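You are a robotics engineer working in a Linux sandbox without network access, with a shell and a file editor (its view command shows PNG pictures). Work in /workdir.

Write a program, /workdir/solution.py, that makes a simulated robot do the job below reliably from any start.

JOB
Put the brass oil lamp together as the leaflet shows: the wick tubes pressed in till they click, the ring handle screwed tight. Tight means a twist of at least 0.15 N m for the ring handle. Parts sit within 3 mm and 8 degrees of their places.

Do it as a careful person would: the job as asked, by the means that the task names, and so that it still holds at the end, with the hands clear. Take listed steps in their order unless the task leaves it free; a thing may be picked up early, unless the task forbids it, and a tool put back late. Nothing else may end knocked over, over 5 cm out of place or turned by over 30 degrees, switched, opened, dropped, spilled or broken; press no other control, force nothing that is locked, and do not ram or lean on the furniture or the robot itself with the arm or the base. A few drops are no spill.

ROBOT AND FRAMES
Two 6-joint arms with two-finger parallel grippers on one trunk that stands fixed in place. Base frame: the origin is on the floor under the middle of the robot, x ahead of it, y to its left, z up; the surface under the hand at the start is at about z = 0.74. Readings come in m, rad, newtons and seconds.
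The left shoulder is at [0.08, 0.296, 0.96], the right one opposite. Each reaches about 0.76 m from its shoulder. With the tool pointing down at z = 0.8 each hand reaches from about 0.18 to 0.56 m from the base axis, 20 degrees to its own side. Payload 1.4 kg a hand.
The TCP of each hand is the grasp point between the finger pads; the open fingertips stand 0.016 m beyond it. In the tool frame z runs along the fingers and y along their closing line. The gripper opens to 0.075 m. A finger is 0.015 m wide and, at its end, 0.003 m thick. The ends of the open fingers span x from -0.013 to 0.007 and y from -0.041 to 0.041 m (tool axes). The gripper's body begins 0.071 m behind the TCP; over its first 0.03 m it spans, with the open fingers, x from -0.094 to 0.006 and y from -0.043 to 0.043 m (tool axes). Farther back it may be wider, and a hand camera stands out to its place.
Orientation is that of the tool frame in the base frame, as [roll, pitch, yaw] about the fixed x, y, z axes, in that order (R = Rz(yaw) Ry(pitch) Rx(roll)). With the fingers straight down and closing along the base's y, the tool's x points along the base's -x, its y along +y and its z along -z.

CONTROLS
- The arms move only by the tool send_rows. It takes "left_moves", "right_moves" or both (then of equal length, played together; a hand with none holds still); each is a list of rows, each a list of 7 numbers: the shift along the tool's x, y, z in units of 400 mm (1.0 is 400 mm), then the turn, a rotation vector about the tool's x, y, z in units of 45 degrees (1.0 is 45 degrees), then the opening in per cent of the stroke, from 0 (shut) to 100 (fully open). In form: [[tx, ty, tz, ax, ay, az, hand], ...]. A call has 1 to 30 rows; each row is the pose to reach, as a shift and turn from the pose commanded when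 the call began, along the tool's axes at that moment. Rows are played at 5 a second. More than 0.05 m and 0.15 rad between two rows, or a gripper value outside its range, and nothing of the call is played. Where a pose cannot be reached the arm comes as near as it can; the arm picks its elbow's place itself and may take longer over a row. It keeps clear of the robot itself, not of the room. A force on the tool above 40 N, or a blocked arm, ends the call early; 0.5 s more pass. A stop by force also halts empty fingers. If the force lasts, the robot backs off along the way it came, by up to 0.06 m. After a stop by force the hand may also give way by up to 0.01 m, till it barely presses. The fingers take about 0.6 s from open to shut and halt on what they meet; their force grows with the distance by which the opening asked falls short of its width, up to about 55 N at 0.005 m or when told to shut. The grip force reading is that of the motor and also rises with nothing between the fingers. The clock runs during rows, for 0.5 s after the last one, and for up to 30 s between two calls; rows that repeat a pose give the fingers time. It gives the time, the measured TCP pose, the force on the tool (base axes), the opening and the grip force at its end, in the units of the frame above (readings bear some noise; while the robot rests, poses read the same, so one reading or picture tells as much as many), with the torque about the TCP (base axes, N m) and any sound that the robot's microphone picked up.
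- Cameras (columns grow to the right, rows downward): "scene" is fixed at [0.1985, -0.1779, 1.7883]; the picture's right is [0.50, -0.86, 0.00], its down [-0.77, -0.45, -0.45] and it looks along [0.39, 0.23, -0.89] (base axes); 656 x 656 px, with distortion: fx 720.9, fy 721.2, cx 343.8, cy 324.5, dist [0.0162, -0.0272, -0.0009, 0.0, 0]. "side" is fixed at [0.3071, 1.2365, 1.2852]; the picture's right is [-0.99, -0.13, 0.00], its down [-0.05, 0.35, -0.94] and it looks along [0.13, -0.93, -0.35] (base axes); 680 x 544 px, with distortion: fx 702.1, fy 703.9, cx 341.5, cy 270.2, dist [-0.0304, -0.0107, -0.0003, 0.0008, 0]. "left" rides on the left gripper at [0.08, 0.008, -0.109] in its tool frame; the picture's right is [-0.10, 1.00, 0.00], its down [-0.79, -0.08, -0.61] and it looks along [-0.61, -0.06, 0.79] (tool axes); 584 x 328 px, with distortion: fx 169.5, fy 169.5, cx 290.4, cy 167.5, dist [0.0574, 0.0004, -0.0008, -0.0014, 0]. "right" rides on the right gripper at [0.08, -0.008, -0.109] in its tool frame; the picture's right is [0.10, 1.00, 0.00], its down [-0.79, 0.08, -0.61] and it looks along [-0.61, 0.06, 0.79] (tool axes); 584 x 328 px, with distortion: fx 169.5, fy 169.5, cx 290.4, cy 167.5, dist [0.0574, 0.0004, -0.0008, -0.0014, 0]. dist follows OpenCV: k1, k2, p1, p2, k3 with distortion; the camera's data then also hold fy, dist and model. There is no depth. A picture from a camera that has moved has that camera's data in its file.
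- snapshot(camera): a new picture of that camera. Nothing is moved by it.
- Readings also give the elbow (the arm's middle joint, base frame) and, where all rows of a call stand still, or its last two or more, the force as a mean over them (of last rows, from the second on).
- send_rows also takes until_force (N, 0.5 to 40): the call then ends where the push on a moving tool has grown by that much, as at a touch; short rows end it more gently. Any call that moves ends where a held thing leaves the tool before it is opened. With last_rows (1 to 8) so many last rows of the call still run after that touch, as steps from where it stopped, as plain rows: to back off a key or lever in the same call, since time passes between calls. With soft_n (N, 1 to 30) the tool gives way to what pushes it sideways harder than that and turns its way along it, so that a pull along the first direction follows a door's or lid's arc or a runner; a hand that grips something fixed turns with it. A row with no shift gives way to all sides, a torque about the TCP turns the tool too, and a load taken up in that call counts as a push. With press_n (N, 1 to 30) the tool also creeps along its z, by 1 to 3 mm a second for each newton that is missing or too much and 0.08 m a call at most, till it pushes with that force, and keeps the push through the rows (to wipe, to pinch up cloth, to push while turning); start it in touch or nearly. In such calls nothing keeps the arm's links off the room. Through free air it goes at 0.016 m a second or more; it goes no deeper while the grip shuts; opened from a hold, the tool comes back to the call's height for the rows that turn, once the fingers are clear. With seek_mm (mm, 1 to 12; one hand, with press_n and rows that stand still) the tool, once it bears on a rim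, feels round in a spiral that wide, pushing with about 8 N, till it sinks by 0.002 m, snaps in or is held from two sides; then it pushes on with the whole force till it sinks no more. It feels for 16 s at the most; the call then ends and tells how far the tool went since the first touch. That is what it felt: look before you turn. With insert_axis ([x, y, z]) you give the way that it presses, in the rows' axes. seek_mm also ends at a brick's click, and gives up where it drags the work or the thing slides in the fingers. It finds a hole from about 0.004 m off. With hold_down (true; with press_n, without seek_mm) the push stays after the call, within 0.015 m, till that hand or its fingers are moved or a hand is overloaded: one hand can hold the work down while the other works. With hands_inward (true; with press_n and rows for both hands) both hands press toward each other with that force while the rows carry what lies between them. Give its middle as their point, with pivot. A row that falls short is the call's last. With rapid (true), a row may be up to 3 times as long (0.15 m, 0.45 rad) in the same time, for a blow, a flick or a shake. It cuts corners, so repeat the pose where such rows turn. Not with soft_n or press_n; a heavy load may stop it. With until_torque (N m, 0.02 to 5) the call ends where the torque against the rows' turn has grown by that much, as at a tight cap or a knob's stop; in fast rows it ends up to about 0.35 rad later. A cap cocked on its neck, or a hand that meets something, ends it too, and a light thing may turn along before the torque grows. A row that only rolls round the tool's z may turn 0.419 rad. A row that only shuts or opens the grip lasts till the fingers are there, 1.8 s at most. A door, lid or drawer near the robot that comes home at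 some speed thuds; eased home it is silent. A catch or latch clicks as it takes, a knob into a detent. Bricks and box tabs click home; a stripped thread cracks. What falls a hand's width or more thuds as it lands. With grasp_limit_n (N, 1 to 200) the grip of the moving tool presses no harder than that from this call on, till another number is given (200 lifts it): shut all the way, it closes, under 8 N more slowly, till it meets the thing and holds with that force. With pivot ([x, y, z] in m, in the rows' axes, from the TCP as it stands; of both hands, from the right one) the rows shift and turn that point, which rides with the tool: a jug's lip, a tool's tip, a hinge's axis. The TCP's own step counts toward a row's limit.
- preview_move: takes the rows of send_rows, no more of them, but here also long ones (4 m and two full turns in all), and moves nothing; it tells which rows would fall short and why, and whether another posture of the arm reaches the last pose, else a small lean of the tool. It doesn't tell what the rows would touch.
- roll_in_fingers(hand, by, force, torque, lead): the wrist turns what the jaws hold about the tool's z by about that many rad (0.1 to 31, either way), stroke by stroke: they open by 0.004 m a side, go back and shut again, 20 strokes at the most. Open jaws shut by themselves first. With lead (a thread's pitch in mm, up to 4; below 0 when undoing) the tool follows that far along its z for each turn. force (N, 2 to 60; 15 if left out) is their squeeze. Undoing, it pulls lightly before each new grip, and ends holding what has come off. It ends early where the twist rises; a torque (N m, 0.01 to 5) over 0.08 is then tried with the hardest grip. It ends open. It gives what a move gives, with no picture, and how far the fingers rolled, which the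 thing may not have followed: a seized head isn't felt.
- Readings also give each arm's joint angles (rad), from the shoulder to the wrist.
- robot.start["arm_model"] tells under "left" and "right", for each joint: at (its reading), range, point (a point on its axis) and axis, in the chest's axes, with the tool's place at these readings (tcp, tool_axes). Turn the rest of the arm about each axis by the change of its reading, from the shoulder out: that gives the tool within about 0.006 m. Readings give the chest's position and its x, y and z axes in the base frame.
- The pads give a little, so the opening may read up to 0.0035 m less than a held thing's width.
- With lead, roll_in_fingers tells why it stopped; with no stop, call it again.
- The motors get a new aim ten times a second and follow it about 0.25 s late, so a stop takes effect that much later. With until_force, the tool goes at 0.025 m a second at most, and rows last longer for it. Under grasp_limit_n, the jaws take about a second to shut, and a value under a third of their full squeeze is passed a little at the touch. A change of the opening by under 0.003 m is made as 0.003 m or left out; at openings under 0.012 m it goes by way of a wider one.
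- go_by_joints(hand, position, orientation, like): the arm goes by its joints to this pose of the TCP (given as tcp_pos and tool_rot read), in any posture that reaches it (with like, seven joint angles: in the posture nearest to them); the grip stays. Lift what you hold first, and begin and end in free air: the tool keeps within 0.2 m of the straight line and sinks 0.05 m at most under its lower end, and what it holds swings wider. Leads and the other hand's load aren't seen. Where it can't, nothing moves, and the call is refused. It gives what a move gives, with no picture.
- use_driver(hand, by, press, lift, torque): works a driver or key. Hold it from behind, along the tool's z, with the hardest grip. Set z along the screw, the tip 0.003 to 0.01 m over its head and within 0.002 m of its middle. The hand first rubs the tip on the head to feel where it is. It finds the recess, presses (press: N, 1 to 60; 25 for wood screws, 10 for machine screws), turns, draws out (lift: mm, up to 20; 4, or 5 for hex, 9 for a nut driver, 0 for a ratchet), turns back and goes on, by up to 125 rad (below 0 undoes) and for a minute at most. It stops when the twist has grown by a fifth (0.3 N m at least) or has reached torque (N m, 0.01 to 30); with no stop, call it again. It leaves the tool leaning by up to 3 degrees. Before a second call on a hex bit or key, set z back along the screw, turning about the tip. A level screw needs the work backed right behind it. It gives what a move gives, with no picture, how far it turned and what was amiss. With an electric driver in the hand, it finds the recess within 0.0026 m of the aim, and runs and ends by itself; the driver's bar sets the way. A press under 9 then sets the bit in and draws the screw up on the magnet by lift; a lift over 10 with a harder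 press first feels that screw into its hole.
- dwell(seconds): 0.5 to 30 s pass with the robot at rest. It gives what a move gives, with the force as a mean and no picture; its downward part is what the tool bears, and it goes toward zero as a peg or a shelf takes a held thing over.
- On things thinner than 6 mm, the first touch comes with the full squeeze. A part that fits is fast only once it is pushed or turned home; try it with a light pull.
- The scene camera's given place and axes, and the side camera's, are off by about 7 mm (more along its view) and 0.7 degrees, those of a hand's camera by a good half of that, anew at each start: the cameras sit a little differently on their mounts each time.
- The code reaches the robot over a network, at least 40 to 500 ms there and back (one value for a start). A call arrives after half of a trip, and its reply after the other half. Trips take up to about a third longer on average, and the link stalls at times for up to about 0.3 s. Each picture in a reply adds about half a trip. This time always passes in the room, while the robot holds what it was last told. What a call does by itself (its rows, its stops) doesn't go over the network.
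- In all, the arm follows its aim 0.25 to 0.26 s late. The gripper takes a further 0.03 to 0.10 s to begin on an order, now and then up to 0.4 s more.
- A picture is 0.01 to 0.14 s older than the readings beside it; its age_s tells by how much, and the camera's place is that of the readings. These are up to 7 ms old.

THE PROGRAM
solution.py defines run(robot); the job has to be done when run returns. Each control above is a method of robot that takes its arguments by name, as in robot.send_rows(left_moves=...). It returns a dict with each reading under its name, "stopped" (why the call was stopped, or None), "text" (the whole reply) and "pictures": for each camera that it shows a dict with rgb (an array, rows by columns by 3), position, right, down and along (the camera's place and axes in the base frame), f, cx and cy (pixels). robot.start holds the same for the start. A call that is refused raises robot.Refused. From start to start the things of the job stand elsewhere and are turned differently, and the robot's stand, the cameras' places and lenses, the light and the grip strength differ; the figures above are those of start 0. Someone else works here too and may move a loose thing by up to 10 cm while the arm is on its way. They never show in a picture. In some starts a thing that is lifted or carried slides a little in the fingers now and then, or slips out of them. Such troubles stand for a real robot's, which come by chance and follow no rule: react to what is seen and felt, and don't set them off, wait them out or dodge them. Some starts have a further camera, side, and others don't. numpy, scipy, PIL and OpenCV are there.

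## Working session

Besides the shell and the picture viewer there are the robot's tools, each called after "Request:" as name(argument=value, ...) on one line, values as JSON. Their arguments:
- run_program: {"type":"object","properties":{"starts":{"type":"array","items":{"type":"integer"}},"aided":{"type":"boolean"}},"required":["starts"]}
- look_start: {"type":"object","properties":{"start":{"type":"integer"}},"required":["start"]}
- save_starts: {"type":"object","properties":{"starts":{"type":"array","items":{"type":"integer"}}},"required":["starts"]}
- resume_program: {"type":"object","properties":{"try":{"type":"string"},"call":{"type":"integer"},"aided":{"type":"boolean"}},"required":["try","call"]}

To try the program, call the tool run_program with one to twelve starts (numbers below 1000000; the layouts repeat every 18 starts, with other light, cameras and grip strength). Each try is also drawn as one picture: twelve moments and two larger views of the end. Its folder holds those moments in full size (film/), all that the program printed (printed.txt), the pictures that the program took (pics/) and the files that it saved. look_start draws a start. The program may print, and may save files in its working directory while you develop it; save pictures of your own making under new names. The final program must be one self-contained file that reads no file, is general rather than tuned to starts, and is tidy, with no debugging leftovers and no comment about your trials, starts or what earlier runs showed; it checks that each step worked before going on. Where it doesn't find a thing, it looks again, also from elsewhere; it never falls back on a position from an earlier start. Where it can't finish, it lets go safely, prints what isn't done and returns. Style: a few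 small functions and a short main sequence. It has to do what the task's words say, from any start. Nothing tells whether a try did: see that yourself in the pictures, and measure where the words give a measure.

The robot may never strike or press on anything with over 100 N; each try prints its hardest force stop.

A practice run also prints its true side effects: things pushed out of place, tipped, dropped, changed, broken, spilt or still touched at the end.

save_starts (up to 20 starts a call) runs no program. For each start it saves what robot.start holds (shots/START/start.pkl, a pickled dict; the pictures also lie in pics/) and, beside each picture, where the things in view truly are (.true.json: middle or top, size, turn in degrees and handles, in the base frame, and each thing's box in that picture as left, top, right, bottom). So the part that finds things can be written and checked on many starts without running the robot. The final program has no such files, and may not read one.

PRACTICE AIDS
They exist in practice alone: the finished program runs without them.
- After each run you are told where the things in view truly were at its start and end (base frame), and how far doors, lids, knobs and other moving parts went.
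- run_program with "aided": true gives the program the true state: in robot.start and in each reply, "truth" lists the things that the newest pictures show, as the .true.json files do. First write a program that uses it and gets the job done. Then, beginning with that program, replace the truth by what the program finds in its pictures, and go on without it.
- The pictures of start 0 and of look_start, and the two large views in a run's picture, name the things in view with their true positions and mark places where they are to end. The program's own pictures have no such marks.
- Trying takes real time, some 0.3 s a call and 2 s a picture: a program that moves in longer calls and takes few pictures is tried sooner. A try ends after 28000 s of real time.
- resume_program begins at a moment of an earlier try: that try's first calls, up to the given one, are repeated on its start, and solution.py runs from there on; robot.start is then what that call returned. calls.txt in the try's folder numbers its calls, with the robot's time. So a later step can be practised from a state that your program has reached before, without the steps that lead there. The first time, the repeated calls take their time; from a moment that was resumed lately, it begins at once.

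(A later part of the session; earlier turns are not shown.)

```bash
cd /workdir && cat src/0_geometry.py src/1_shapes.py
```

```text
"""Put the brass oil lamp together: foot, stem, font, three wick tubes, cover, ring handle.

Outlines of the parts and fingers are matched to the pictures, and a Kalman filter turns the matches
into the places of the parts and the errors of the arms and cameras. Lengths are in metres and
angles in radians, except in the shape tables, which are in millimetres.
"""
import cv2
import numpy as np
from scipy.spatial.transform import Rotation

TABLE = 0.74
SIDE = {"left": 1, "right": -1}
PARTNER = {"left": "right", "right": "left"}
RNG = np.random.default_rng(0)
inv, norm, rad = np.linalg.inv, np.linalg.norm, np.radians


class Trouble(Exception):
    """A step did not work."""


# ---------------------------------------------------------------- poses and arm kinematics

def shift(x, y, z):
    xyz = np.stack(np.broadcast_arrays(x, y, z), -1)
    T = np.tile(np.eye(4), xyz.shape[:-1] + (1, 1))
    T[..., :3, 3] = xyz
    return T


def spin(axis, angle):
    T = np.tile(np.eye(4), np.shape(angle) + (1, 1))
    i, j = (axis + 1) % 3, (axis + 2) % 3
    T[..., i, i] = T[..., j, j] = np.cos(angle)
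    T[..., j, i], T[..., i, j] = np.sin(angle), -np.sin(angle)
    return T


def pose(R, position):
    T = shift(*position)
    T[:3, :3] = Rotation.from_matrix(R).as_matrix()
    return T


def motion(x):
    """The pose for a shift x[:3] and a rotation vector x[3:]."""
    T = shift(*x[:3])
    T[:3, :3] = cv2.Rodrigues(np.array(x[3:], float))[0]
    return T


def gap(A, B):
    """Shift and rotation vector from A to B, in A's axes."""
    D = inv(A) @ B
    return np.r_[D[:3, 3], Rotation.from_matrix(D[:3, :3]).as_rotvec()]


def apply(T, X):
    return X @ np.swapaxes(T[..., :3, :3], -1, -2) + T[..., None, :3, 3]


def adjoint(T):
    A = np.kron(np.eye(2), T[:3, :3])
    A[:3, 3:] = np.cross(T[:3, 3], T[:3, :3].T).T
    return A


DOWN = np.diag([-1.0, 1, -1, 1])
FLANGE = DOWN @ shift(0.044, 0, 0.1663)
AXES = (2, 1, 1, 1, 0, 2)
LINKS = (np.eye(4), shift(0.02, 0, 0), shift(0, 0, 0.264) @ spin(1, -np.pi / 2),
         shift(0.245, 0, 0.06) @ spin(1, -np.pi / 2), shift(0, 0, -0.074), np.eye(4))
LOWEST = np.array([-1.9, -1.536, 0.4, -1.536, -1.536, -2.059])
HIGHEST = np.array([1.9, 2.059, 3.054, 1.536, 1.536, 2.059])


def mount(hand):
    return shift(0.06, 0.3 * SIDE[hand], 0.96)


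def chain(base, q):
    """The frames of the six joints and of the tool."""
    frames = [base]
    for k in range(6):
        frames.append(frames[-1] @ LINKS[k] @ spin(AXES[k], q[..., k]))
    return frames[1:] + [frames[-1] @ FLANGE]


def solve(base, T):
    """Joint angles for tool poses; NaN where the arm is too short."""
    W = inv(base) @ T @ inv(FLANGE)
    yaw = np.arctan2(W[..., 1, 3], W[..., 0, 3])
    M = spin(2, -yaw) @ W
    pitch = np.arctan2(M[..., 0, 2], M[..., 2, 2])
    x, z = M[..., 0, 3] - 0.02 + 0.074 * np.sin(pitch), M[..., 2, 3] + 0.074 * np.cos(pitch)
    upper, fore = 0.264, np.hypot(0.245, 0.06)
    with np.errstate(invalid="ignore"):
        bend = np.arccos((x * x + z * z - upper ** 2 - fore ** 2) / (2 * upper * fore))
    shoulder = np.arctan2(x, z) - np.arctan2(fore * np.sin(bend), upper + fore * np.cos(bend))
    elbow = bend + np.arctan2(0.06, 0.245)
    return np.stack([yaw, shoulder, elbow, pitch + np.pi - shoulder - elbow,
                     -np.arcsin(np.clip(M[..., 1, 2], -1, 1)), np.arctan2(M[..., 1, 0], M[..., 1, 1])], -1)


def leeway(q):
    """How far the joints are from their limits."""
    return np.nan_to_num(np.minimum(q - LOWEST, HIGHEST - q).min(-1), nan=-1)


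def torque(F, mass, centre):
    """The torque of a weight about each joint of the frames F."""
    return np.stack([(np.cross(centre - f[..., :3, 3], [0, 0, -9.81 * mass]) * f[..., :3, axis]).sum(-1)
                     for f, axis in zip(F, AXES)], -1)


def weight_torques(q, load):
    """The torques of the hand's own weight and of a load (mass, place in the tool's axes)."""
    F = chain(np.eye(4), q)
    own = torque(F, 0.9, F[4][..., :3, 3] + 0.05 * F[6][..., :3, 2])
    own[..., :4] += torque(F, 0.45, (F[3][..., :3, 3] + F[4][..., :3, 3]) / 2)[..., :4]
    return own, torque(F, load[0], apply(F[6], load[1][None])[..., 0, :])


# ---------------------------------------------------------------- shapes

BRASS, WICK, DARK = range(3)


def lathe(profile, n=36):
    p = np.array(profile, float)
    p = np.vstack([p[:1]] + [np.linspace(a, b, int(abs(b[1] - a[1]) / 25) + 2)[1:] for a, b in zip(p, p[1:])])
    r, z = p.T[:, :, None] / 1000
    t = np.arange(n) * 2 * np.pi / n
    return np.stack([r * np.cos(t), r * np.sin(t), z + 0 * t], -1)


def pipe(path, radius, n=16):
    """A round bar along a path in the x-z plane."""
    x, z = np.array(path, float).T[:, :, None] / 1000
    slope = np.arctan2(np.gradient(z, axis=0), np.gradient(x, axis=0))
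    t = np.arange(n) * 2 * np.pi / n
    a, b = radius / 1000 * np.cos(t), radius / 1000 * np.sin(t)
    return np.stack([x + a * np.sin(slope), b + 0 * x, z - a * np.cos(slope)], -1)


def block(T, hx, hy, hz, radius=0.0):
    """A solid for collision checks: a box with rounded upright edges, so also a cylinder."""
    return T, np.array([hx, hy, hz, radius])


def drum(radius, bottom, top, T=np.eye(4)):
    return block(T @ shift(0, 0, (bottom + top) / 2000), 0, 0, (top - bottom) / 2000, radius / 1000)


def distance(X, T, size):
    a = abs((X - T[:3, 3]) @ T[:3, :3]) - size[:3]
    out = np.maximum(a, 0)
    side = np.hypot(out[..., 0], out[..., 1]) + np.minimum(np.maximum(a[..., 0], a[..., 1]), 0) - size[3]
    return np.hypot(np.maximum(side, 0), out[..., 2]) + np.minimum(np.maximum(side, a[..., 2]), 0)


class Shape:
    """A mesh made of stacks of rings, and the solids that enclose it."""

    def __init__(self, grids, solids=(), stuff=None):
        self.solids, self.points = solids, np.vstack([g.reshape(-1, 3) for g in grids])
        edges, faces, normals, centres, kinds, self.bands = [], [], [], [], [], []
        first_point = first_face = 0
        for g, kind in zip(grids, stuff or [BRASS] * len(grids)):
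            (m, n), h = g.shape[:2], np.roll(g, -1, 1)
            v, f = first_point + np.arange(m * n).reshape(m, n), first_face + np.arange(m * n - n).reshape(-1, n)
            normals.append(np.cross(h[:-1] - g[1:], h[1:] - g[:-1]).reshape(-1, 3))
            centres.append((g[1:] + g[:-1] + h[1:] + h[:-1]).reshape(-1, 3) / 4)
            edges += [np.c_[v[:-1].ravel(), v[1:].ravel()], np.c_[v[1:-1].ravel(), np.roll(v, -1, 1)[1:-1].ravel()]]
            faces += [np.c_[f.ravel(), np.roll(f, 1, 1).ravel()], np.c_[f[:-1].ravel(), f[1:].ravel()]]
            kinds.append(np.full(len(edges[-1]) + len(edges[-2]), kind))
            self.bands += [v[i:i + 2].ravel() for i in range(m - 1)]
            first_point, first_face = first_point + m * n, first_face + m * n - n
        self.edges, self.faces, self.kinds = np.vstack(edges), np.vstack(faces), np.concatenate(kinds)
        self.normals = np.vstack(normals) / (norm(np.vstack(normals), axis=1)[:, None] + 1e-15)
        self.offsets = (self.normals * np.vstack(centres)).sum(1)
        self.middle = (self.points.min(0) + self.points.max(0)) / 2
        self.radius = norm(self.points - self.middle, axis=1).max()


def font_shape():
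    grids = [lathe([(0, 0), (14, 0), (15, 4), (23.3, 10.2), (30.3, 18.7), (33.8, 27.3), (33.1, 35.3), (30.1, 39.5),
                    (25, 43.4), (21, 45), (21, 56), (0, 56)])]
    solids = [drum(34, 12, 35), drum(29, 5, 39), drum(21, 0, 56)]
    for socket in SOCKETS:
        turn = socket @ inv(SOCKETS[0])
        grids += [apply(socket, lathe([(0, -25), (5, -24), (9.5, -19), (9.5, 0), (0, 0)], 24)),
                  apply(turn, pipe([(26, 28), (32, 25.5), (38, 23.5), (44, 24), (50, 25), (56, 26)], 5))]
        solids += [drum(9.5, -25, 0, socket), block(turn @ shift(0.045, 0, 0.025), 0.015, 0.005, 0.006)]
    return Shape(grids, solids)


def finger_shape(width):
    grids = []
    for side in (1, -1):
        g = np.array([[(front, 0, z), (front, thick, z), (back, thick / 2, z), (back, 0, z)]
                      for z, front, back, thick in FINGER]) / 1000 + [0, width / 2, 0]
        g = np.r_[[0 * g[0] + g[0].mean(0)], g, [0 * g[0] + g[-1].mean(0)]]
        grids.append((g * [1, side, 1])[:, ::side])
    body = [[(-44 + 51 * k * x, 55 * k * y, z) for x, y in ((1, -1), (1, 1), (-1, 1), (-1, -1))]
            for k, z in ((0, -100), (1, -100), (1, -53), (0, -53))]
    return Shape(grids + [np.array(body) / 1000], stuff=[DARK] * 3)


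def hand_balls(width):
    """Spheres (x, y, z, radius) that fill the gripper and its camera, in the tool's axes."""
    balls = [(x, side * (width * 500 + thick / 2), z, thick / 2) for z, front, back, thick in FINGER
             for x in np.linspace(front - thick / 2, back + thick / 2, 4) for side in (1, -1)]
    balls += [(x, y, z, 14) for x in (-5, -31, -57, -83) for y in (-36, -12, 12, 36) for z in (-68, -90)]
    balls += [(-44, 0, -120, 36), (-44, 0, -160, 38), (-5, 0, -117, 14), (20, 0, -117, 12), (42, 0, -117, 12),
              (62, 0, -117, 12), (85, 0, -115, 22)]
    return np.array(balls) / 1000


def arm_balls(frames, balls):
    """Centres and radii of spheres round the tool and the arm, for the frames of its joints."""
    elbow, wrist = frames[2][..., None, :3, 3], frames[3][..., None, :3, 3]
    links = [apply(frames[4], np.array([[0.035, 0, 0], [0.07, 0, 0]])),
             elbow + (wrist - elbow) * np.linspace(0, 1, 7)[:, None]]
    return np.concatenate([apply(frames[6], balls[:, :3])] + links, -2), np.r_[balls[:, 3], [0.04] * 9]


FINGER = [(-58, 7, -94, 24), (-46, 7, -62, 20.8), (-34, 7, -40.3, 15.9), (-20, 7, -31.5, 9.9), (-8, 7, -23.8, 6),
          (0, 7, -19, 4.7), (8, 7, -12.2, 3.2), (14, 7, -6.8, 2.1), (16, 4.2, -4.6, 1.5)]  # z, front, back, thickness
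PLATFORM = block(shift(0, 0, 0.76), 0.15, 0.45, 0.1)
SOCKETS = spin(2, rad([0, 120, 240])) @ shift(0.0602, 0, 0.046)
LOOP = [(21.3 * np.sin(t), 40.3 - 21.3 * np.cos(t)) for t in np.linspace(0, 2 * np.pi, 41)]
SHAPES = {
    "foot": Shape([lathe([(0, 0), (57, 0), (57, 4.8), (56.6, 8.4), (47.3, 12.2), (34.6, 16.4), (21.4, 22.2),
                          (14.7, 28.4), (16.6, 31.5), (17, 34.8), (3.9, 35), (3.9, 192), (3, 194), (0, 194)], 60)],
                  [drum(57, 0, 14), drum(36, 0, 24), drum(17, 0, 35), drum(4, 0, 194)]),
    "stem": Shape([lathe([(0, 0), (15.3, 0), (15.3, 7.3), (10.7, 11.2), (10.6, 16), (15, 30.8), (15.1, 37.4),
                          (13.5, 44.1), (10.3, 54.1), (12.7, 59.8), (15, 62), (15.2, 70), (0, 70)])],
                  [drum(15.5, 0, 70)]),
    "font": font_shape(),
    "tube": Shape([lathe([(0, 0), (4.6, 0), (4.6, 10.7), (8.8, 10.7), (8.8, 23.2), (3.2, 28.2), (0, 28.2)], 24),
                   lathe([(0, 28), (3.2, 28), (3.2, 37), (2, 38), (0, 38)], 16)],
                  [drum(5, 0, 38), drum(9, 11, 26)], [BRASS, WICK]),
    "cover": Shape([lathe([(0, 0), (25, 0), (24.2, 9.7), (23.6, 11.2), (19.7, 15.2), (11.4, 18.5), (9, 21.1),
                           (9, 25), (0, 25)])], [drum(25, 0, 15), drum(12, 0, 25)]),
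    "ring": Shape([lathe([(0, 0), (11, 0), (10.5, 15.3), (6, 18), (0, 18)], 24), pipe(LOOP, 4.3)],
                  [drum(11, 0, 18), drum(26, -4.5, 4.5, shift(0, 0, 0.0403) @ spin(0, np.pi / 2))]),
}


def shape_of(name):
    return SHAPES[name.split()[0]]
```

```bash
cd /workdir && cat src/2_vision.py src/3_filter.py
```

```text
# ---------------------------------------------------------------- matching outlines to a picture

class Picture:
    FINE = 3  # masks have this many cells for each pixel

    def __init__(self, data):
        self.data, rgb = data, data["rgb"].astype(np.float32)
        self.size = np.array(rgb.shape[1::-1])
        self.pose = pose(np.array([data["right"], data["down"], data["along"]]).T, data["position"])
        few = rgb[::3, ::3].reshape(-1, 3)
        level = few.mean(1)
        grey = (np.ptp(few, axis=1) < 0.3 * level + 4) & (level > 30) & (level < 240)
        cast = np.median(few[grey] / level[grey, None], 0) if grey.any() else np.ones(3, np.float32)
        self.rgb = np.where(rgb.min(2, keepdims=True) > 250, rgb, rgb / cast)
        r, g, b = cv2.split(cv2.GaussianBlur(self.rgb, (0, 0), 0.5))
        self.colour = (0.6 * r + 0.4 * g - b) / (np.minimum(r, 200) + 12)
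        hue = np.clip(((g - b) / (abs(r - b) + 1) - 0.3) / 0.15, 0, 1) * np.clip((r - g + 14) / 8, 0, 1)
        self.brass = np.clip((self.colour - 0.14) / 0.24, 0, 1) * np.maximum(hue, np.clip(self.colour * 10 - 5, 0, 1))
        self.light = (r + g + b) / 3
        self.layers = np.dstack([self.rgb @ np.float32([0.6, 0.4, -1]), self.rgb.mean(2), self.brass])

    def pixels(self, Y):
        """Where points given in the camera's axes show."""
        d = self.data
        x, y = (np.clip(Y[..., k] / np.maximum(Y[..., 2], 1e-3), -3, 3) for k in (0, 1))
        r2 = np.minimum(x * x + y * y, (self.size[0] / d["f"]) ** 2 * 0.36)
        k1, k2, p1, p2 = d["dist"][:4]
        g = 1 + k1 * r2 + k2 * r2 * r2
        return np.stack([d["f"] * (x * g + 2 * p1 * x * y + p2 * (r2 + 2 * x * x)) + d["cx"],
                         d["fy"] * (y * g + p1 * (r2 + 2 * y * y) + 2 * p2 * x * y) + d["cy"]], -1)

    def flow(self, A, X):
        """How the pixels of a body's points move with each of its six small motions."""
        Y = apply(A, X)
        J = np.stack([(self.pixels(Y + 1e-5 * e) - self.pixels(Y)) * 1e5 for e in A[:3, :3].T], -1)
        return np.concatenate([J, np.cross(X[:, None], J)], -1)

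    def blank(self):
        return np.zeros(self.size[::-1] * self.FINE, np.uint8)

    def draw(self, mask, shape, A):
        Y = apply(A, shape.points)
        U = np.round(((self.pixels(Y) + 0.5) * self.FINE - 0.5) * 8).astype(np.int32)
        for band in shape.bands:
            if Y[band, 2].min() > 0.02:
                cv2.fillConvexPoly(mask, cv2.convexHull(U[band]), 1, 8, 3)
        return mask

    def draw_balls(self, mask, Y, radii):
        t = np.arange(12) * np.pi / 6
        for centre, radius in zip(Y, radii):
            if centre[2] > radius + 0.01:
                rim = centre + radius * np.c_[np.cos(t), np.sin(t), 0 * t] @ np.linalg.svd([centre])[2][::-1]
                cv2.fillConvexPoly(mask, (self.pixels(rim) * self.FINE).astype(np.int32), 1)

    def outline(self, shape, A, hidden):
        """Points of the shape's outline that `hidden` leaves free: place, pixel, normal, stuff."""
        facing = shape.normals @ inv(A)[:3, 3] - shape.offsets
        k = np.flatnonzero(facing[shape.faces[:, 0]] * facing[shape.faces[:, 1]] < 0)
        ends = apply(A, shape.points[shape.edges[k]])
        along = np.diff(self.pixels(ends), axis=1)[:, 0]
        count = (norm(along, axis=1) / 1.5 + k * 0.618 % 1).astype(int) * (ends[..., 2].min(1) > 0.05)
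        i = np.repeat(np.arange(len(k)), count)
        t = ((np.arange(len(i)) - (np.cumsum(count) - count)[i] + 0.5) / count[i])[:, None]
        X = shape.points[shape.edges[k[i], 0]] * (1 - t) + shape.points[shape.edges[k[i], 1]] * t
        u, n = self.pixels(apply(A, X)), along[i, ::-1] * [1, -1] / norm(along[i], axis=1)[:, None]
        outward = self.pixels(apply(A, X + 1e-4 * shape.normals[shape.faces[k[i]]].sum(1))) - u
        n *= np.sign((outward * n).sum(1))[:, None]
        free, own = ((u > 3) & (u < self.size - 4)).all(1), self.draw(self.blank(), shape, A)
        for mask, step in (own, 0.9), (own, 2.2), (hidden, -1), (hidden, 0.9), (hidden, 2.2):
            cell = np.clip(((u + n * step + 0.5) * self.FINE).astype(int), 0, self.size * self.FINE - 1)
            free &= mask[cell[:, 1], cell[:, 0]] == 0
        kinds = shape.kinds[k[i]]
        free &= (kinds != DARK) | (X[:, 2] > np.where(X[:, 0] > 0, -0.045, -0.03))
        return X[free], u[free], n[free], kinds[free]

    def edges(self, u, n, kinds, reach):
        """How far out along each normal an edge of that stuff lies, and whether one was found."""
        s = np.arange(-reach - 2.5, reach + 2.6, 0.5)
        yellow, light, brass = np.moveaxis(sample(self.layers, u[:, None] + n[:, None] * s[:, None]), -1, 0)
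        steps = np.stack([yellow[:, :-2] - yellow[:, 2:], 0.7 * (light[:, :-2] - light[:, 2:])], -1)
        kinds, s = kinds[:, None], s[5:-5]
        strength = np.hypot(np.maximum(steps[..., 0], 0) * (kinds != DARK), steps[..., 1])
        mid, fall = strength[:, 4:-4], steps[:, 4:-4, 1]
        inner, outer = np.maximum(brass[:, 1:-9], brass[:, 3:-7]), np.minimum(brass[:, 9:-1], brass[:, 10:])
        bright = (light[:, 3:-7] > 1.3 * light[:, 9:-1]) & (fall > 10)
        fitting = np.choose(kinds, [
            np.maximum(np.clip((inner - outer - 0.35) / 0.4, 0, 1), 0.5 * bright * (outer < 0.2) * (light[:, 3:-7] > 200)),
            bright * (inner < 0.5), (fall < -2) * (inner < 0.5) * 50 / (light[:, 2:-8] + 20)])
        peak = (mid >= strength[:, 3:-5]) & (mid > strength[:, 5:-3]) & (mid > np.where(kinds == DARK, 2, 4))
        score = peak * fitting * mid ** 0.3 * np.exp(-0.5 * (s / reach) ** 2)
        best, rows = score.argmax(1), np.arange(len(u))
        near = steps[rows[:, None], best[:, None] + np.arange(1, 8)]
        weight = (near * near[:, 3:4]).sum(2)
        weight = np.maximum(weight - 0.35 * weight[:, 3:4], 0)
        return s[best] + weight @ np.arange(-1.5, 2, 0.5) / (weight.sum(1) + 1e-9), score[rows, best] > 0

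    def search(self, u, n, J):
        """Random search for the deviation (in standard units) that lays an outline round brass."""
        mean, spread = np.zeros(6), np.eye(6) * 1.7
        for tries in (3000, 800, 600, 600, 400, 400, 400):
            x = RNG.multivariate_normal(mean, spread, tries)
            blur = float(np.clip(np.sqrt(np.einsum("pam,mn,pan->p", J, spread, J).mean()) / 6, 0.6, 3))
            brass, U = cv2.GaussianBlur(self.brass, (0, 0), blur), u + np.tensordot(x, J, (1, 2))
            score = (sample(brass, U - n * (blur + 0.7)) - sample(brass, U + n * (blur + 0.7))).mean(1)
            top = x[np.argsort(0.004 * (x * x).sum(1) - score)[:30]]
            mean = top[:10].mean(0)
            spread = (top - mean).T @ (top - mean) / 26 + 0.14 * spread
        return mean

    def match(self, shape, A, L, hidden):
        """Fit a shape expected at A @ motion(L @ z), z being standard normal. Returns z, the information
        about it, the share of the outline that lies on edges and the number of its points in view."""
        z, bias, information, share = np.zeros(6), 0.0, np.zeros((6, 6)), 0.0
        for reach in (None, 3, 2, 1.5, 1.5):
            B = A @ motion(L @ z)
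            X, u, n, kinds = self.outline(shape, B, hidden)
            if len(u) < 14:
                return z, 0 * information, 0.0, 0
            J = self.flow(B, X) @ L
            if reach is None:
                some = RNG.permutation(np.flatnonzero(kinds == BRASS))[:120]
                if len(some) > 8 and np.sqrt((J ** 2).sum((1, 2)).mean()) > 1.2:
                    z = self.search(u[some], n[some], J[some])
                continue
            d, found = self.edges(u, n, kinds, reach)
            H, step = np.c_[np.einsum("pa,pam->pm", n, J), np.full(len(u), 0.15)], np.zeros(7)
            for _ in range(5):
                miss = d - 0.15 * bias - H @ step
                w = found / (1 + (miss / (0.3 * reach)) ** 2) / (0.35 + len(u) / 300)
                S = H.T @ (H * w[:, None])
                step = np.linalg.solve(S + np.eye(7), H.T @ (w * (d - 0.15 * bias)) - np.r_[z, bias])
            z, bias, share = z + step[:6], bias + step[6], (found & (abs(miss) < 0.8)).mean()
            information = S[:6, :6] - np.outer(S[6, :6], S[6, :6]) / (S[6, 6] + 1)
        return z, information, share, len(u)


def sample(image, U):
    return cv2.remap(image, U.astype(np.float32), None, cv2.INTER_LINEAR, borderMode=cv2.BORDER_REPLICATE)


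# ---------------------------------------------------------------- what is where

def spread(*deviations):
    """A square root of the covariance for shifts in millimetres and turns in degrees."""
    return np.diag(np.r_[np.array(deviations[:3]) / 1000, rad(deviations[3:])])


def root(covariance):
    values, vectors = np.linalg.eigh(covariance)
    return vectors * np.sqrt(np.maximum(values, 1e-14))


class Belief:
    """A Kalman filter over a tree of frames (arm bases, tools, cameras, parts) and the joints' errors."""
    WOBBLE = spread(0.7, 0.7, 0.7, 0.15, 0.15, 0.15)

    def __init__(self, readings):
        self.trace = []#DEV
        self.parent, self.local, self.slots, self.P = {}, {}, {}, np.zeros((0, 0))
        self.joints, self.read, self.width, self.errors, self.parts = {}, {}, {}, {}, []
        self.fixtures, self.given, self.load = [], {}, {hand: (0.0, np.zeros(3)) for hand in SIDE}
        for hand, side in SIDE.items():
            self.put(hand + " base", mount(hand), spread(9, 6, 5, 0.5, 0.5, 0.5))
            self.put(hand, np.eye(4), self.WOBBLE, hand + " arm")
            self.errors |= {hand + " offset": np.zeros(6), hand + " sag": np.array([0, 0, 0, 0.012, 0.019, 0])}
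            self.reset(hand + " offset", np.diag([12, 15, 15, 45, 25, 35]) / 1000)
            self.reset(hand + " sag", np.diag([0, 2, 3, 8, 8, 8]) / 1000)
            self.follow(hand, readings)
            self.given[hand] = inv(self.read[hand]) @ Picture(readings["pictures"][hand]).pose
            self.put(hand + " camera", self.given[hand], spread(2.5, 2.5, 4.5, 0.3, 0.3, 0.3), hand)
        self.put("scene camera", Picture(readings["pictures"]["scene"]).pose, spread(5, 5, 10, 0.5, 0.5, 0.5))

    def reset(self, name, L):
        if name not in self.slots:
            self.slots[name] = slice(len(self.P), len(self.P) + 6)
            self.P = np.pad(self.P, (0, 6))
        self.P[self.slots[name]] = self.P[:, self.slots[name]] = 0
        self.loosen(name, L)

    def loosen(self, name, L):
        self.P[self.slots[name], self.slots[name]] += L @ L.T

    def put(self, name, T, L, parent=None):
        self.parent[name], self.local[name] = parent, T
        self.reset(name, L)

    def follow(self, hand, readings):
        """Take in an arm's readings; what was learnt about its wobble fades as its posture changes."""
        a, side = readings[hand + "_joint angles"], SIDE[hand]
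        q = np.array([-side * a[0], a[1], a[3], a[4], side * (a[5] - np.pi / 2), side * a[6]])
        keep = np.exp(-norm(q - self.joints.get(hand, q)) / 0.8)
        self.joints[hand], self.width[hand] = q, readings[hand + "_grip_width"]
        self.read[hand] = pose(Rotation.from_euler("xyz", readings[hand + "_tool_rot"]).as_matrix(),
                               readings[hand + "_tcp_pos"])
        self.local[hand] = motion(keep * gap(np.eye(4), self.local[hand]))
        self.P[self.slots[hand]] *= keep
        self.P[:, self.slots[hand]] *= keep
        self.loosen(hand, np.sqrt(1 - keep ** 2) * self.WOBBLE)

    def bent(self, hand, q):
        return self.errors[hand + " offset"] + self.errors[hand + " sag"] * sum(weight_torques(q, self.load[hand]))

    def frames(self, hand, q):
        """Where the links truly are when the joints read q."""
        return chain(self.local[hand + " base"], q + self.bent(hand, q))

    def aim(self, hand, T):
        """What the joints read when the tool truly is at T."""
        q = solve(self.local[hand + " base"], T @ inv(self.local[hand]))
        return q - self.bent(hand, q)

    def locate(self, name):
        """A frame's pose, and its motion in the room for each unit of the filter's state."""
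        if name is None:
            return np.eye(4), np.zeros((6, len(self.P)))
        if name.endswith(" arm"):
            hand = name.split()[0]
            q, G = self.joints[hand], self.locate(hand + " base")[1]
            F = self.frames(hand, q)
            axes = np.stack([adjoint(f)[:, 3 + k] for f, k in zip(F, AXES)], 1)
            G[:, self.slots[hand + " offset"]] = axes
            G[:, self.slots[hand + " sag"]] = axes * sum(weight_torques(q, self.load[hand]))
            return F[6] @ inv(chain(mount(hand), q)[6]) @ self.read[hand], G
        T, G = self.locate(self.parent[name])
        T = T @ self.local[name]
        G[:, self.slots[name]] += adjoint(T)
        return T, G

    def __getitem__(self, name):
        return self.locate(name)[0]

    def relation(self, name, other):
        """A frame's pose in another one, and how the state moves it along its own axes."""
        (T, G), (U, H) = self.locate(name), self.locate(other)
        return inv(U) @ T, adjoint(inv(T)) @ (G - H)

    def attach(self, name, parent):
        """From now on the part moves with that frame."""
        F = np.eye(len(self.P))
        self.local[name], F[self.slots[name]] = self.relation(name, parent)
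        self.parent[name], self.P = parent, F @ self.P @ F.T

    def correct(self, H, miss):
        """Take in that H @ state equals `miss`, with noise of size one."""
        gain = self.P @ H.T @ inv(H @ self.P @ H.T + np.eye(len(H)))
        self.P -= gain @ H @ self.P
        self.P = (self.P + self.P.T) / 2
        for name, slot in self.slots.items():
            if name in self.errors:
                self.errors[name] = self.errors[name] + gain[slot] @ miss
            else:
                self.local[name] = self.local[name] @ motion(gain[slot] @ miss)

    def constrain(self, name, other, point, direction, distance, tolerance):
        """Take in how far a point of a part lies along a direction of another frame."""
        A, H = self.relation(name, other)
        d = A[:3, :3].T @ direction
        miss = distance - (A[:3, :3] @ point + A[:3, 3]) @ direction
        self.correct(np.r_[d, np.cross(point, d)][None] @ H / tolerance, np.array([miss / tolerance]))

    def observe(self, name, shape, camera, picture, hidden):
        """Match one thing in a picture: True if it is there, False if it is not, None if one can't tell."""
        A, H = self.relation(name, camera)
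        centred = adjoint(shift(*shape.middle))
        slack = centred @ spread(*np.full(3, 0.08 + 0.6 * norm(A[:3, 3])), 0.1, 0.1, 0.1)
        L = root(H @ self.P @ H.T + slack @ slack.T)
        z, information, share, count = picture.match(shape, A, L, hidden)
        self.trace.append((name, count, share, norm(z)))#DEV
        if share < 0.55 or norm(z) > 6:
            return False if count > 30 else None
        W = root(information)
        miss = np.linalg.lstsq(W, z + information @ z, rcond=1e-6)[0]
        W = W.T @ inv(L)
        whiten = inv(np.linalg.cholesky(np.eye(6) + W @ slack @ slack.T @ W.T))
        self.correct(whiten @ W @ H, whiten @ miss)
        return True

    def cover(self, camera, picture, shapes, but):
        """A mask of what the arms and the other things cover in a picture."""
        mask, view = picture.blank(), inv(self[camera + " camera"])
        for name in shapes:
            if name != but:
                picture.draw(mask, shapes[name], view @ self[name])
        for hand in SIDE:
            if hand != camera:
                centres, radii = arm_balls(self.frames(hand, self.joints[hand]), hand_balls(0)[-7:])
                picture.draw_balls(mask, apply(view, centres), radii + 0.005)
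        return mask

    def take_in(self, camera, picture):
        """Match the fingers and then the parts, those that look largest first. Returns the verdicts."""
        eye, verdicts = camera + " camera", {}
        if camera in SIDE:
            self.read[camera] = picture.pose @ inv(self.given[camera])
        shapes = {name: shape_of(name) for name in self.parts} | {hand: finger_shape(self.width[hand]) for hand in SIDE}
        places = {name: apply(self.relation(name, eye)[0], shapes[name].middle[None])[0] for name in self.parts}
        order = sorted(self.parts, key=lambda name: norm(places[name]) / shapes[name].radius)
        if camera in SIDE and not any(self.parent[name] == camera for name in self.parts):
            self.observe(camera, shapes[camera], eye, picture, self.cover(camera, picture, shapes, camera))
        for name in order:
            if places[name][2] > 0.3 * norm(places[name]):
                verdicts[name] = self.observe(name, shapes[name], eye, picture,
                                              self.cover(camera, picture, shapes, name))
        return verdicts

    def held(self, hand):
        return next((name for name in self.parts if self.parent[name] == hand), None)

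    def solids(self, but=()):
        return self.fixtures + [(self[name] @ T, size) for name in self.parts if name not in but
                                and self.parent[name] not in SIDE for T, size in shape_of(name).solids]

    def balls(self, hand, width, load):
        balls, name = hand_balls(width), self.held(hand)
        balls[:, 3] += 0.04 * np.maximum(norm(balls[:, [0, 2]], axis=1) - 0.02, 0)
        points = apply(self.local[name], shape_of(name).points[::11]) if load and name else np.zeros((0, 3))
        return np.r_[np.pad(points, ((0, 0), (0, 1))), balls]

    def clearance(self, hand, q, width, solids, load=False, partner=None):
        """The least gap between the arm (with its load) and the room, for each posture."""
        centres, radii = arm_balls(self.frames(hand, q), self.balls(hand, width, load))
        least = (centres[..., 2] - TABLE - radii).min(-1)
        for T, size in solids + [PLATFORM]:
            least = np.minimum(least, (distance(centres, T, size) - radii).min(-1))
        other = PARTNER[hand]
        for posture in [self.joints[other]] if partner is None else partner:
            others, sizes = arm_balls(self.frames(other, posture), self.balls(other, self.width[other], True))
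            squares = (centres ** 2).sum(-1)[..., None] + (others ** 2).sum(-1) - 2 * centres @ others.T
            least = np.minimum(least, (np.sqrt(abs(squares)) - radii[:, None] - sizes).min((-1, -2)))
        return least
```

```bash
cd /workdir && cat src/5_arm.py src/6_plan.py
```

```text
# ---------------------------------------------------------------- moving and looking

def raised(T, height):
    return shift(0, 0, height) @ T


def between(q0, q1, step):
    return np.linspace(q0, q1, int(abs(q1 - q0).max() / step) + 2)[1:]


class Arm:
    STIFFNESS = np.array([80, 80, 80, 10, 10, 10])  # N m for each radian that a joint trails its command
    SLACK = np.array([5, 13, 7, 7, 7, 7]) / 1000  # how far friction lets each joint trail its command

    def __init__(self, robot, belief, hand):
        self.robot, self.belief, self.hand = robot, belief, hand
        self.sent, self.opening, self.trim = belief.read[hand], 100, np.zeros(6)

    @property
    def joints(self):
        return solve(mount(self.hand), self.belief.read[self.hand])

    def call(self, control, **arguments):
        self.reply = getattr(self.robot, control)(**arguments)
        for hand in SIDE:
            self.belief.follow(hand, self.reply)
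        return self.reply

    def look(self, camera=None):
        camera = camera or self.hand
        self.shot = self.robot.snapshot(camera=camera)
        return self.belief.take_in(camera, Picture(self.shot["pictures"][camera]))

    def command(self, postures):
        """The joint commands that hold these postures under the present load."""
        postures = np.array(postures)
        return postures - weight_torques(postures, self.belief.load[self.hand])[1] / self.STIFFNESS

    def goto(self, q):
        """Set the command outright."""
        self.sent = chain(mount(self.hand), q)[6]
        self.call("go_by_joints", hand=self.hand, position=self.sent[:3, 3].tolist(),
                  orientation=Rotation.from_matrix(self.sent[:3, :3]).as_euler("xyz").tolist())
        return not self.reply["stopped"]

    def relax(self):
        """Command the posture that the arm has, so that it pushes on nothing."""
        self.goto(self.command(self.joints))

    def play(self, poses, **options):
        """Send the tool through poses as the motors count them. Returns False if it was stopped."""
        for first in range(0, len(poses), 30):
            rows = [[*(gap(self.sent, T) / np.repeat([0.4, np.pi / 4], 3)).tolist(), self.opening]
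                    for T in poses[first:first + 30]]
            if self.call("send_rows", **{self.hand + "_moves": rows}, **options)["stopped"]:
                self.relax()
                return False
            self.sent = poses[first:first + 30][-1]
        return True

    def follow(self, postures, step=0.04, **options):
        """Go through postures in straight lines of the joints, at most `step` metres to a row."""
        way, heavy = [solve(mount(self.hand), self.sent)], self.belief.load[self.hand][0] > 0.7
        for q in self.command(postures):
            fine = chain(mount(self.hand), np.linspace(way[-1], q, 9))[6]
            moves = norm([gap(A, B).reshape(2, 3) for A, B in zip(fine, fine[1:])], axis=2) * [1, 1 / 3]
            way += list(np.linspace(way[-1], q, int(8 * moves.max() / (0.06 if heavy else step)) + 2)[1:])
        if heavy:  # rows count the sag under a heavy load as a blocked arm
            return all(self.goto(q) for q in way[1:])
        return self.play(chain(mount(self.hand), np.array(way[1:]))[6], **options)

    def grip(self, width, **options):
        self.opening = float(np.clip(width / 0.075 * 100, 0, 100))
        self.play([self.sent] * 3, **options)

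    def travel(self, goal):
        """Move to a posture along a way that is clear of everything."""
        belief, start = self.belief, self.joints
        solids, width = belief.solids(), max(belief.width[self.hand], self.opening * 0.00075)
        ends = belief.clearance(self.hand, np.array([start, goal]), width, solids, True)
        for scatter in np.r_[0, np.repeat([0.25, 0.5, 0.8], 60)]:
            stops = np.linspace(start, goal, 4)
            stops[1:3] += scatter * (RNG.normal(size=6) + 0.6 * RNG.normal(size=(2, 6))) * [0.6, 0.7, 0.7, 1, 0.7, 0.6]
            stops[1:3] = np.clip(stops[1:3], LOWEST + 0.05, HIGHEST - 0.05)
            way = np.vstack([between(a, b, 0.03) for a, b in zip(stops, stops[1:])])
            need = np.minimum(0.025, np.minimum(ends[0] - 0.002 + 0.04 * norm(way - start, axis=1),
                                                ends[1] - 0.002 + 0.04 * norm(way - goal, axis=1)))
            if (all((belief.clearance(self.hand, way[k::4], width, solids, True) > need[k::4]).all()
                    for k in range(min(4, len(way))))):
                if self.follow(stops[1:]):
                    return
                raise Trouble("the arm met something on its way")
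        raise Trouble("no clear way for the arm")

    def column(self, T, top, bottom=0.0):
        """Postures for an upright line over a pose."""
        q = self.belief.aim(self.hand, raised(T, np.linspace(top, bottom, int(abs(top - bottom) / 0.012) + 2)))
        if leeway(q).min() < 0:
            raise Trouble("the arm does not reach")
        return q

    def approach(self, T, height, tolerance, point=np.zeros(3)):
        """Come down on a pose from that height, again and again till `point` of the tool is near enough.
        Each joint starts from beyond its slack, so that it ends the same way each time."""
        for attempt in range(5):
            way = self.column(T, height)
            heading = np.where(way[-1] > way[0], 1, -1)
            lead = heading * np.clip(3 * self.SLACK - abs(way[-1] - way[0]), 0, 1)
            back = list(way[::-3] + self.trim) if attempt else []
            way = way + self.trim + heading * self.SLACK
            if not self.follow(back + [way[0] - lead - heading * self.SLACK] * 2 + list(way)):
                raise Trouble("the hand met something")
            self.trim += 0.85 * (self.belief.aim(self.hand, T) - self.joints)
            miss = (apply(self.belief[self.hand], point[None]) - apply(T, point[None]))[0]
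            print("   miss", (miss * 1000).round(1), (self.trim * 1000).round(0), file=open("pics.txt", "a"))#DEV
            if norm(miss[:2]) < tolerance * (1 + attempt / 4) and abs(miss[2]) < 0.0025:
                break
        return miss

    def lower(self, T, step=0.01, **options):
        """Move the tool along an upright line to T."""
        way = self.column(T, self.belief[self.hand][2, 3] - T[2, 3])
        slack = self.SLACK * np.clip((way[-1] - way[0]) / self.SLACK, -1, 1)
        return self.follow(way[1:] + self.trim + slack, step, **options)

    def slide(self, rise, step=0.012, **options):
        """Move the command straight up or down."""
        return self.play(list(raised(self.sent, np.linspace(0, rise, int(abs(rise) / step) + 2)[1:])), **options)


# ---------------------------------------------------------------- choosing holds

HOLDS = {  # height on the part's axis, width and opening (mm), leans of the tool (degrees), depths in the pads (mm)
    "foot": (178, 8, 45, range(-80, 81, 10), [0]),
    "stem": (64, 30, 52, range(-70, 51, 10), [4]),
    "font": (51, 42, 64, range(-60, 41, 10), [7, 10]),
    "cover": (8, 49, 72, range(-60, 41, 10), [10, 12]),
    "tube": (20, 18, 34, [*range(-130, -39, 10), *range(40, 131, 10)], [9, 11]),
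    "ring": (10, 21, 38, [*range(-130, -39, 10), *range(40, 131, 10)], [7, 10]),
}
TURNS = spin(2, rad(np.arange(0, 360, 10)))


def holds(name):
    """Poses of the tool in a part's frame, each good for any turn about the part's axis."""
    height, _, _, leans, depths = HOLDS[name.split()[0]]
    return [(lean, shift(0, 0, height / 1000) @ spin(1, rad(lean)) @ DOWN @ shift(0.002, 0, -depth / 1000))
            for lean in leans for depth in depths]


def ease(belief, hand, poses, rise, width, solids):
    """How good each pose is to come down on from `rise` above; minus infinity where it can't be done."""
    q = belief.aim(hand, raised(poses[:, None], np.array([0, rise / 3, rise])))
    room, score = leeway(q).min(1), np.full(len(poses), -np.inf)
    fit = room > 0.05
    if fit.any():
        free = belief.clearance(hand, q[fit], width, solids, partner=[]).min(1)
        score[fit] = np.where(free > 0, -0.05 / room[fit] - 0.002 / np.clip(free + 0.002, 0.002, 0.02), -np.inf)
    return score


def best_turn(belief, hand, frame, hold, rise, width, solids):
    poses = frame @ TURNS @ hold
    score = ease(belief, hand, poses, rise, width, solids)
    return score.max(), poses[score.argmax()]


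def plan(belief, name, target, rise, hands=SIDE, prefer=0):
    """The best hand and hold to take a part and to bring it down on `target` from `rise` above."""
    opening, options = HOLDS[name.split()[0]][2] / 1000, []
    for hand in hands:
        for lean, hold in holds(name):
            take, T = best_turn(belief, hand, belief[name], hold, 0.05, opening, belief.solids())
            if take > -np.inf:
                put, U = best_turn(belief, hand, target, hold, rise, opening, belief.solids([name]))
                options.append((take + put - abs(lean - prefer) / 150, hand, T, U, lean))
    options = [option for option in options if option[0] > -np.inf]
    return max(options, key=lambda option: option[0]) if options else None


def viewpoint(belief, hand, point, across, partner):
    """A posture from which this hand's camera sees a point closely and at right angles to `across`,
    clear of the other arm in each of the postures `partner`."""
    count, other = 6000, PARTNER[hand]
    bearing, height, roll, sideways, upward, far = RNG.uniform(
        [0, 0, -np.pi, -0.75, -0.3, 0.12], [2 * np.pi, 0.8, np.pi, 0.75, 0.55, 0.3], (count, 6)).T
    eye = shift(*point) @ spin(2, bearing) @ spin(1, np.pi / 2 + height) @ shift(0, 0, -far)
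    q = belief.aim(hand, eye @ spin(2, roll) @ spin(0, -upward) @ spin(1, sideways) @ inv(belief.local[hand + " camera"]))
    score = (1 - (eye[:, :3, 2] @ across) ** 2) * np.cos(height) / (far + 0.1) - 0.15 * norm(q - belief.joints[hand], axis=1)
    usable = np.flatnonzero((leeway(q) > 0.1) & ((upward > 0.3) | (abs(sideways) > 0.55)))
    centres, radii = arm_balls(belief.frames(other, partner[0]), hand_balls(belief.width[other])[72:])
    for k in usable[np.argsort(-score[usable])]:
        sight = np.linspace(point, eye[k, :3, 3], 20)[2:]
        if ((norm(sight[:, None] - centres, axis=-1) - radii).min() > 0.008 and
                belief.clearance(hand, q[k], belief.width[hand], belief.solids(), partner=partner) > 0.025):
            return q[k]
    return None
```

```bash
cd /workdir && cat dev/harness.py dev/phys.py dev/dbg.py dev/mont.py dev/calls.py dev/mk.py; cat solution.py
```

```text
import os,re,time,sys
from dbg import *
import lamp
S=int(re.search(r'start(\d+)',os.getcwd()).group(1)) if 'start' in os.getcwd() else 0
N=[0];LOG=[]
_look=lamp.Belief.take_in
def take_in(B,cam,p):
    v=_look(B,cam,p);N[0]+=1;print(' pic',N[0],cam,brief(B),file=open('pics.txt','a'))
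    cv2.imwrite('o%03d_%s.jpg'%(N[0],cam),overlay(B,cam,p,2))
    LOG.append(dict(n=N[0],cam=cam,data=p.data,rel={n:B.relation(n,cam+' camera')[0] for n in B.parts+list(SIDE)},width=dict(B.width),parent=dict(B.parent)))
    return v
lamp.Belief.take_in=take_in
def tell(r,*names):
    print('  pic',N[0])
    for t in r.get('truth') or []:
        if NAME.get(t['name']) in names:print('   TRUE',t['name'],t['centre'],'yaw',t['yaw'],'tilt',t['tilt'],t['foot_top_z'],{k:v for k,v in t.items() if k not in('name','centre','yaw','tilt','foot_top_z','size','box')} or '')
def said(arm):
    r=arm.reply;h=arm.hand;t=[l for l in r['text'].split('\n') if not re.match(r'(left|right)(_| joints)|time|chest|stop',l)]
    print('   >',r['stopped'],t,'w',r[h+'_grip_width'],'g',r[h+'_grasp_force'],'F',r[h+'_wrist_force'],'M',r[h+'_moment'])
def setup(robot):
    B=Belief(robot.start)
    for k,T in true_parts(S).items():B.put(k,T,prior(k,2));B.parts.append(k)
    for t in all_truth(S):
        if t['name']=='parts board':B.fixtures.append(block(shift(*t['centre'])@spin(2,rad(t['yaw'])),.075,.05,.013))
    return B,{h:Arm(robot,B,h) for h in SIDE}
def rest(h):return shift(.24,.44*SIDE[h],1.0)@spin(2,.5*SIDE[h])@DOWN
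def park(a):a.travel(a.belief.aim(a.hand,rest(a.hand)))
CALLS=[]
_play=lamp.Arm.play
def play(a,poses,**k):
    ok=_play(a,poses,**k);CALLS.append(dict(hand=a.hand,sent=a.sent,load=a.belief.load[a.hand],opt=k,ok=ok,r={k:v for k,v in a.reply.items() if k not in('pictures','truth')}));return ok
lamp.Arm.play=play
_goto=lamp.Arm.goto
def goto(a,q):
    ok=_goto(a,q);CALLS.append(dict(hand=a.hand,sent=a.sent,load=a.belief.load[a.hand],opt='goto',ok=ok,r={k:v for k,v in a.reply.items() if k not in('pictures','truth')}));return ok
lamp.Arm.goto=goto
def save():pickle.dump(LOG,open('log.pkl','wb'));pickle.dump(CALLS,open('calls.pkl','wb'))
from harness import *
MASS=dict(foot=(1.2,.02),stem=(.25,.035),font=(.4,.028),cover=(.1,.01),tube=(.02,.016),ring=(.08,.025))
def pick(a,name,T):
    B=a.belief;k=name.split()[0];h,w,o,_,_=HOLDS[k];hold=inv(B[name])@T
    a.opening=o/.75;a.travel(B.aim(a.hand,raised(T,.05)));a.look()
    a.approach(B[name]@hold,.04,.002);a.look();a.grip(0);said(a)
    B.attach(name,a.hand);B.loosen(name,adjoint(inv(B.local[name]))@spread(.7,3,.7,3,3,3))
    for z in(-.02,.02):B.constrain(name,a.hand,np.array([0,0,h/1000+z]),np.array([0,1,0]),0,.0004)
    T=B[a.hand];B.load[a.hand]=MASS[k][0],apply(B.local[name],np.array([[0,0,MASS[k][1]]]))[0]
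    a.lower(raised(T,.05));a.call('dwell',seconds=.5);print('  lifted',(B[a.hand][:3,3]-T[:3,3])*1000,a.reply[a.hand+'_mean force'])
    a.look();tell(a.shot,k);print(' est',B[name][:3,3],B[name][:3,2],'moved in hand',(gap(inv(hold),B.local[name])*[1e3,1e3,1e3,57,57,57]).round(1))
def goal(a,name,frame,U):
    B=a.belief;poses=frame@spin(2,rad(np.arange(0,360,1)))@inv(B.local[name])
    return poses[np.argmax((poses[:,:3,:3]*U[:3,:3]).sum((1,2)))]
def rel(B,name,to='foot'):
    R=B.relation(name,to)[0];print('  rel',(B[to][:3,:3]@R[:3,3]*1000).round(1),B[name][:3,2].round(3))
def drop(a,name,parent,up):
    B=a.belief;w=HOLDS[name.split()[0]][1]/1000;T=B[a.hand]
    q=a.joints;m,c=B.load[a.hand]
    for k in(.5,0):B.load[a.hand]=m*k,c;a.goto(a.command(q))
    a.trim*=0;a.relax();T=B[a.hand]
    B.attach(name,parent);a.grip(w+.028);B.loosen(name,spread(2,2,4,2,2,2));a.look();a.lower(raised(T,up),.02);a.look();tell(a.shot,'foot',name.split()[0]);print(' local',B.local[name][:3,3]*1000,B.local[name][:3,2])
def watch(a,b,point,U,top,bottom):
    B=a.belief;w=np.cross(U[:3,1],[0,0,1]);q=viewpoint(B,b.hand,point,w/norm(w),a.column(U,top,bottom)[::3])
    if q is None:print('no viewpoint');return
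    b.opening=0;b.travel(q)
def mount_on(A,name,parent,mouth,depth,pref,release=True):
    "mouth: pose in parent where the part's origin is when it just touches"
    B=A['left'].belief
    for a in A.values():park(a)
    rise=depth+.025;k=name.split()[0]
    p=plan(B,name,B[parent]@mouth@shift(0,0,-min(depth,.006) if k=='tube' else -depth),rise,prefer=pref)
    if not p:print('no plan',name);return
    sc,h,T,U,lean=p;a=A[h];b=A[PARTNER[h]];print('=====',name,round(sc,2),h,lean)
    pick(a,name,T);top=lambda:goal(a,name,B[parent]@mouth,U);off=lambda:(inv(mouth)@B.relation(name,parent)[0])[:3,3]
    a.travel(B.aim(h,raised(top(),.03)));a.look()
    watch(a,b,(B[parent]@mouth)[:3,3],top(),.02,-depth);b.look()
    for n in range(5):
        a.approach(raised(top(),.005),.025,.0008,B.local[name][:3,3]);a.look();b.look();print('  off',off()*1000)
        if norm(off()[:2])>.0012 and n<2:continue
        a.lower(raised(top(),-min(.012,depth+.003)),.004);said(a);B.loosen(name,spread(.5,.5,.5,1,1,1));b.look();tell(b.shot,parent,k);print('  off',off()*1000)
        if off()[2]<-.003:break
        a.lower(raised(top(),.02))
    else:raise Trouble('no')
    a.lower(raised(top(),-depth-.006),.008);said(a);a.look();b.look();tell(b.shot,k);print('  off',off()*1000)
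    if release:drop(a,name,parent,rise);b.look();tell(b.shot,k,parent)
    return a,b
def begin(robot,spot):
    B,A=setup(robot)
    for a in A.values():park(a);a.look()
    a.look('scene')
    sc,h,T,U,lean=plan(B,'foot',spot,.04);a=A[h]
    pick(a,'foot',T);U=goal(a,'foot',spot,U);a.travel(B.aim(h,raised(U,.05)));a.look();U=goal(a,'foot',spot,U);a.approach(raised(U,.015),.03,.01);a.lower(raised(U,-.003));drop(a,'foot',None,.05)
    B.constrain('foot',None,np.zeros(3),np.array([0,0,1]),TABLE,.0001)
    return B,A
def keep(tag,B,A):
    pickle.dump((B,{h:(a.sent,a.opening,a.trim) for h,a in A.items()}),open(f'state_{tag}.pkl','wb'));print('STATE',tag,'time',max(a.reply['time'] for a in A.values()))
def restore(robot,run,tag):
    B,st=pickle.load(open(glob.glob(f'/workdir/runs/{run}*/state_{tag}.pkl')[0],'rb'));A={h:Arm(robot,B,h) for h in SIDE}
    for h,a in A.items():a.sent,a.opening,a.trim=st[h]
    return B,A
import lamp,pickle,json,glob,cv2,numpy as np
from lamp import *
np.set_printoptions(precision=4,suppress=True,linewidth=170)
NAME={'lamp foot':'foot','lamp stem':'stem','oil font':'font','font cover':'cover','wick tube':'tube','ring handle':'ring'}
def all_truth(s):
    T={}
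    for f in glob.glob(f'/workdir/shots/{s%18}/pics/*.true.json'):
        for t in json.load(open(f))['things']:T[(t['name'],tuple(t['centre']))]=t
    return [T[k] for k in sorted(T)]
def truepose(t):
    k=NAME[t['name']];R=shift(*t['centre'])@spin(2,rad(t['yaw']))
    if k=='tube':return R@spin(1,np.pi/2)@shift(0,0,-.019)
    if k=='ring':return R@spin(0,rad(t['tilt']))@shift(0,0,-.033)
    if k=='font':R=R@spin(2,-np.pi/2)@shift(-.015,0,0)
    R[2,3]=.74;return R
def true_parts(s):
    out={};i=0
    for t in all_truth(s):
        if t['name'] in NAME:
            k=NAME[t['name']]
            if k=='tube':i+=1;k=f'tube {i}'
            out[k]=truepose(t)
    return out
def prior(k,s=4):
    k=k.split()[0]
    return {'tube':spread(.2,s,s,6,.5,.1),'ring':spread(s,2,s,5,5,5),'font':spread(s,s,.1,.1,.1,3)}.get(k,spread(s,s,.1,.1,.1,.1))
def overlay(B,cam,p,S=2,gamma=.75):
    im=cv2.resize((255*(p.data['rgb'][:,:,::-1]/255.)**gamma).astype(np.uint8),None,fx=S,fy=S,interpolation=cv2.INTER_CUBIC)
    shapes={n:shape_of(n) for n in B.parts}|{h:finger_shape(B.width[h]) for h in SIDE}
    for n in list(B.parts)+([cam] if cam in SIDE else []):
        X,u,nn,k=p.outline(shapes[n],B.relation(n,cam+' camera')[0],B.cover(cam,p,shapes,n))
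        if not len(u):continue
        d,ok=p.edges(u,nn,k,1.5)
        for a,o in zip(u,ok&(abs(d)<.8)):cv2.circle(im,tuple(np.round(((a+.5)*S-.5)*8).astype(int)),7 if S>1 else 4,(0,255,0) if o else (0,0,255),-1,16,3)
    return im
def brief(B):
    s=' '.join('%s:%d/%.2f/%.1f'%(n.replace('ube ',''),c,sh,z) for n,c,sh,z in B.trace if c);B.trace.clear();return s
import sys,glob,cv2,numpy as np
# usage: mont.py run cols scale[,x0,y0,x1,y1] n n n   (overlay pictures, 2x)
run=sorted(glob.glob(f'/workdir/runs/{sys.argv[1]}*'))[0];cols=int(sys.argv[2]);a=[float(x) for x in sys.argv[3].split(',')];ims=[]
for n in sys.argv[4:]:
    im=cv2.imread(glob.glob(f'{run}/o{int(n):03d}_*')[0])
    if len(a)>1:im=im[int(a[2]*2):int(a[4]*2),int(a[1]*2):int(a[3]*2)]
    im=cv2.resize(im,None,fx=a[0]/2,fy=a[0]/2,interpolation=cv2.INTER_AREA if a[0]<2 else cv2.INTER_CUBIC);cv2.putText(im,n,(5,20),0,.7,(0,255,255),2);ims.append(im)
H=max(i.shape[0] for i in ims);W=max(i.shape[1] for i in ims);ims=[np.pad(i,((0,H-i.shape[0]),(0,W-i.shape[1]),(0,0))) for i in ims]
while len(ims)%cols:ims.append(ims[0]*0)
cv2.imwrite('/workdir/tmp/a.png',np.vstack([np.hstack(ims[i:i+cols]) for i in range(0,len(ims),cols)]))
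import sys,re;sys.path.insert(0,'/workdir/dev')
from dbg import *
C=pickle.load(open(glob.glob(f'/workdir/runs/{sys.argv[1]}*/calls.pkl')[0],'rb'))
lo,hi=float(sys.argv[2]),float(sys.argv[3])
for c in C:
    h=c['hand'];r=c['r']
    if not lo<=r['time']<=hi:continue
    T=pose(Rotation.from_euler('xyz',r[h+'_tool_rot']).as_matrix(),r[h+'_tcp_pos']);q=solve(mount(h),T);e=solve(mount(h),c['sent'])-q
    t=[l for l in r['text'].split('\n') if not re.match(r'(left|right)(_| joints)|time|chest|stops so',l)]
    print('%.1f'%r['time'],h[0],T[:3,3].round(3),'q',q.round(2),'e',(e*1000).round(0).astype(int),'F',r[h+'_wrist_force'],'w',r[h+'_grip_width'],' '.join(t)[:int(sys.argv[4]) if len(sys.argv)>4 else 150])
import glob
open('/workdir/dev/lamp.py','w').write(''.join(open(f).read() for f in sorted(glob.glob('/workdir/src/*.py'))).rstrip()+'\n')
import sys;sys.path.insert(0,'/workdir/dev')
from phys import *
def run(robot):
  try:
    B,A=begin(robot,shift(.33,-.05 if S==34 else 0,TABLE))
    if S==34:return
    mount_on(A,'stem','foot',shift(0,0,.194),.159,25)
    mount_on(A,'font','foot',shift(0,0,.194),.089,0)
    for a in A.values():park(a)
    keep('font',B,A)
  finally: save()
```

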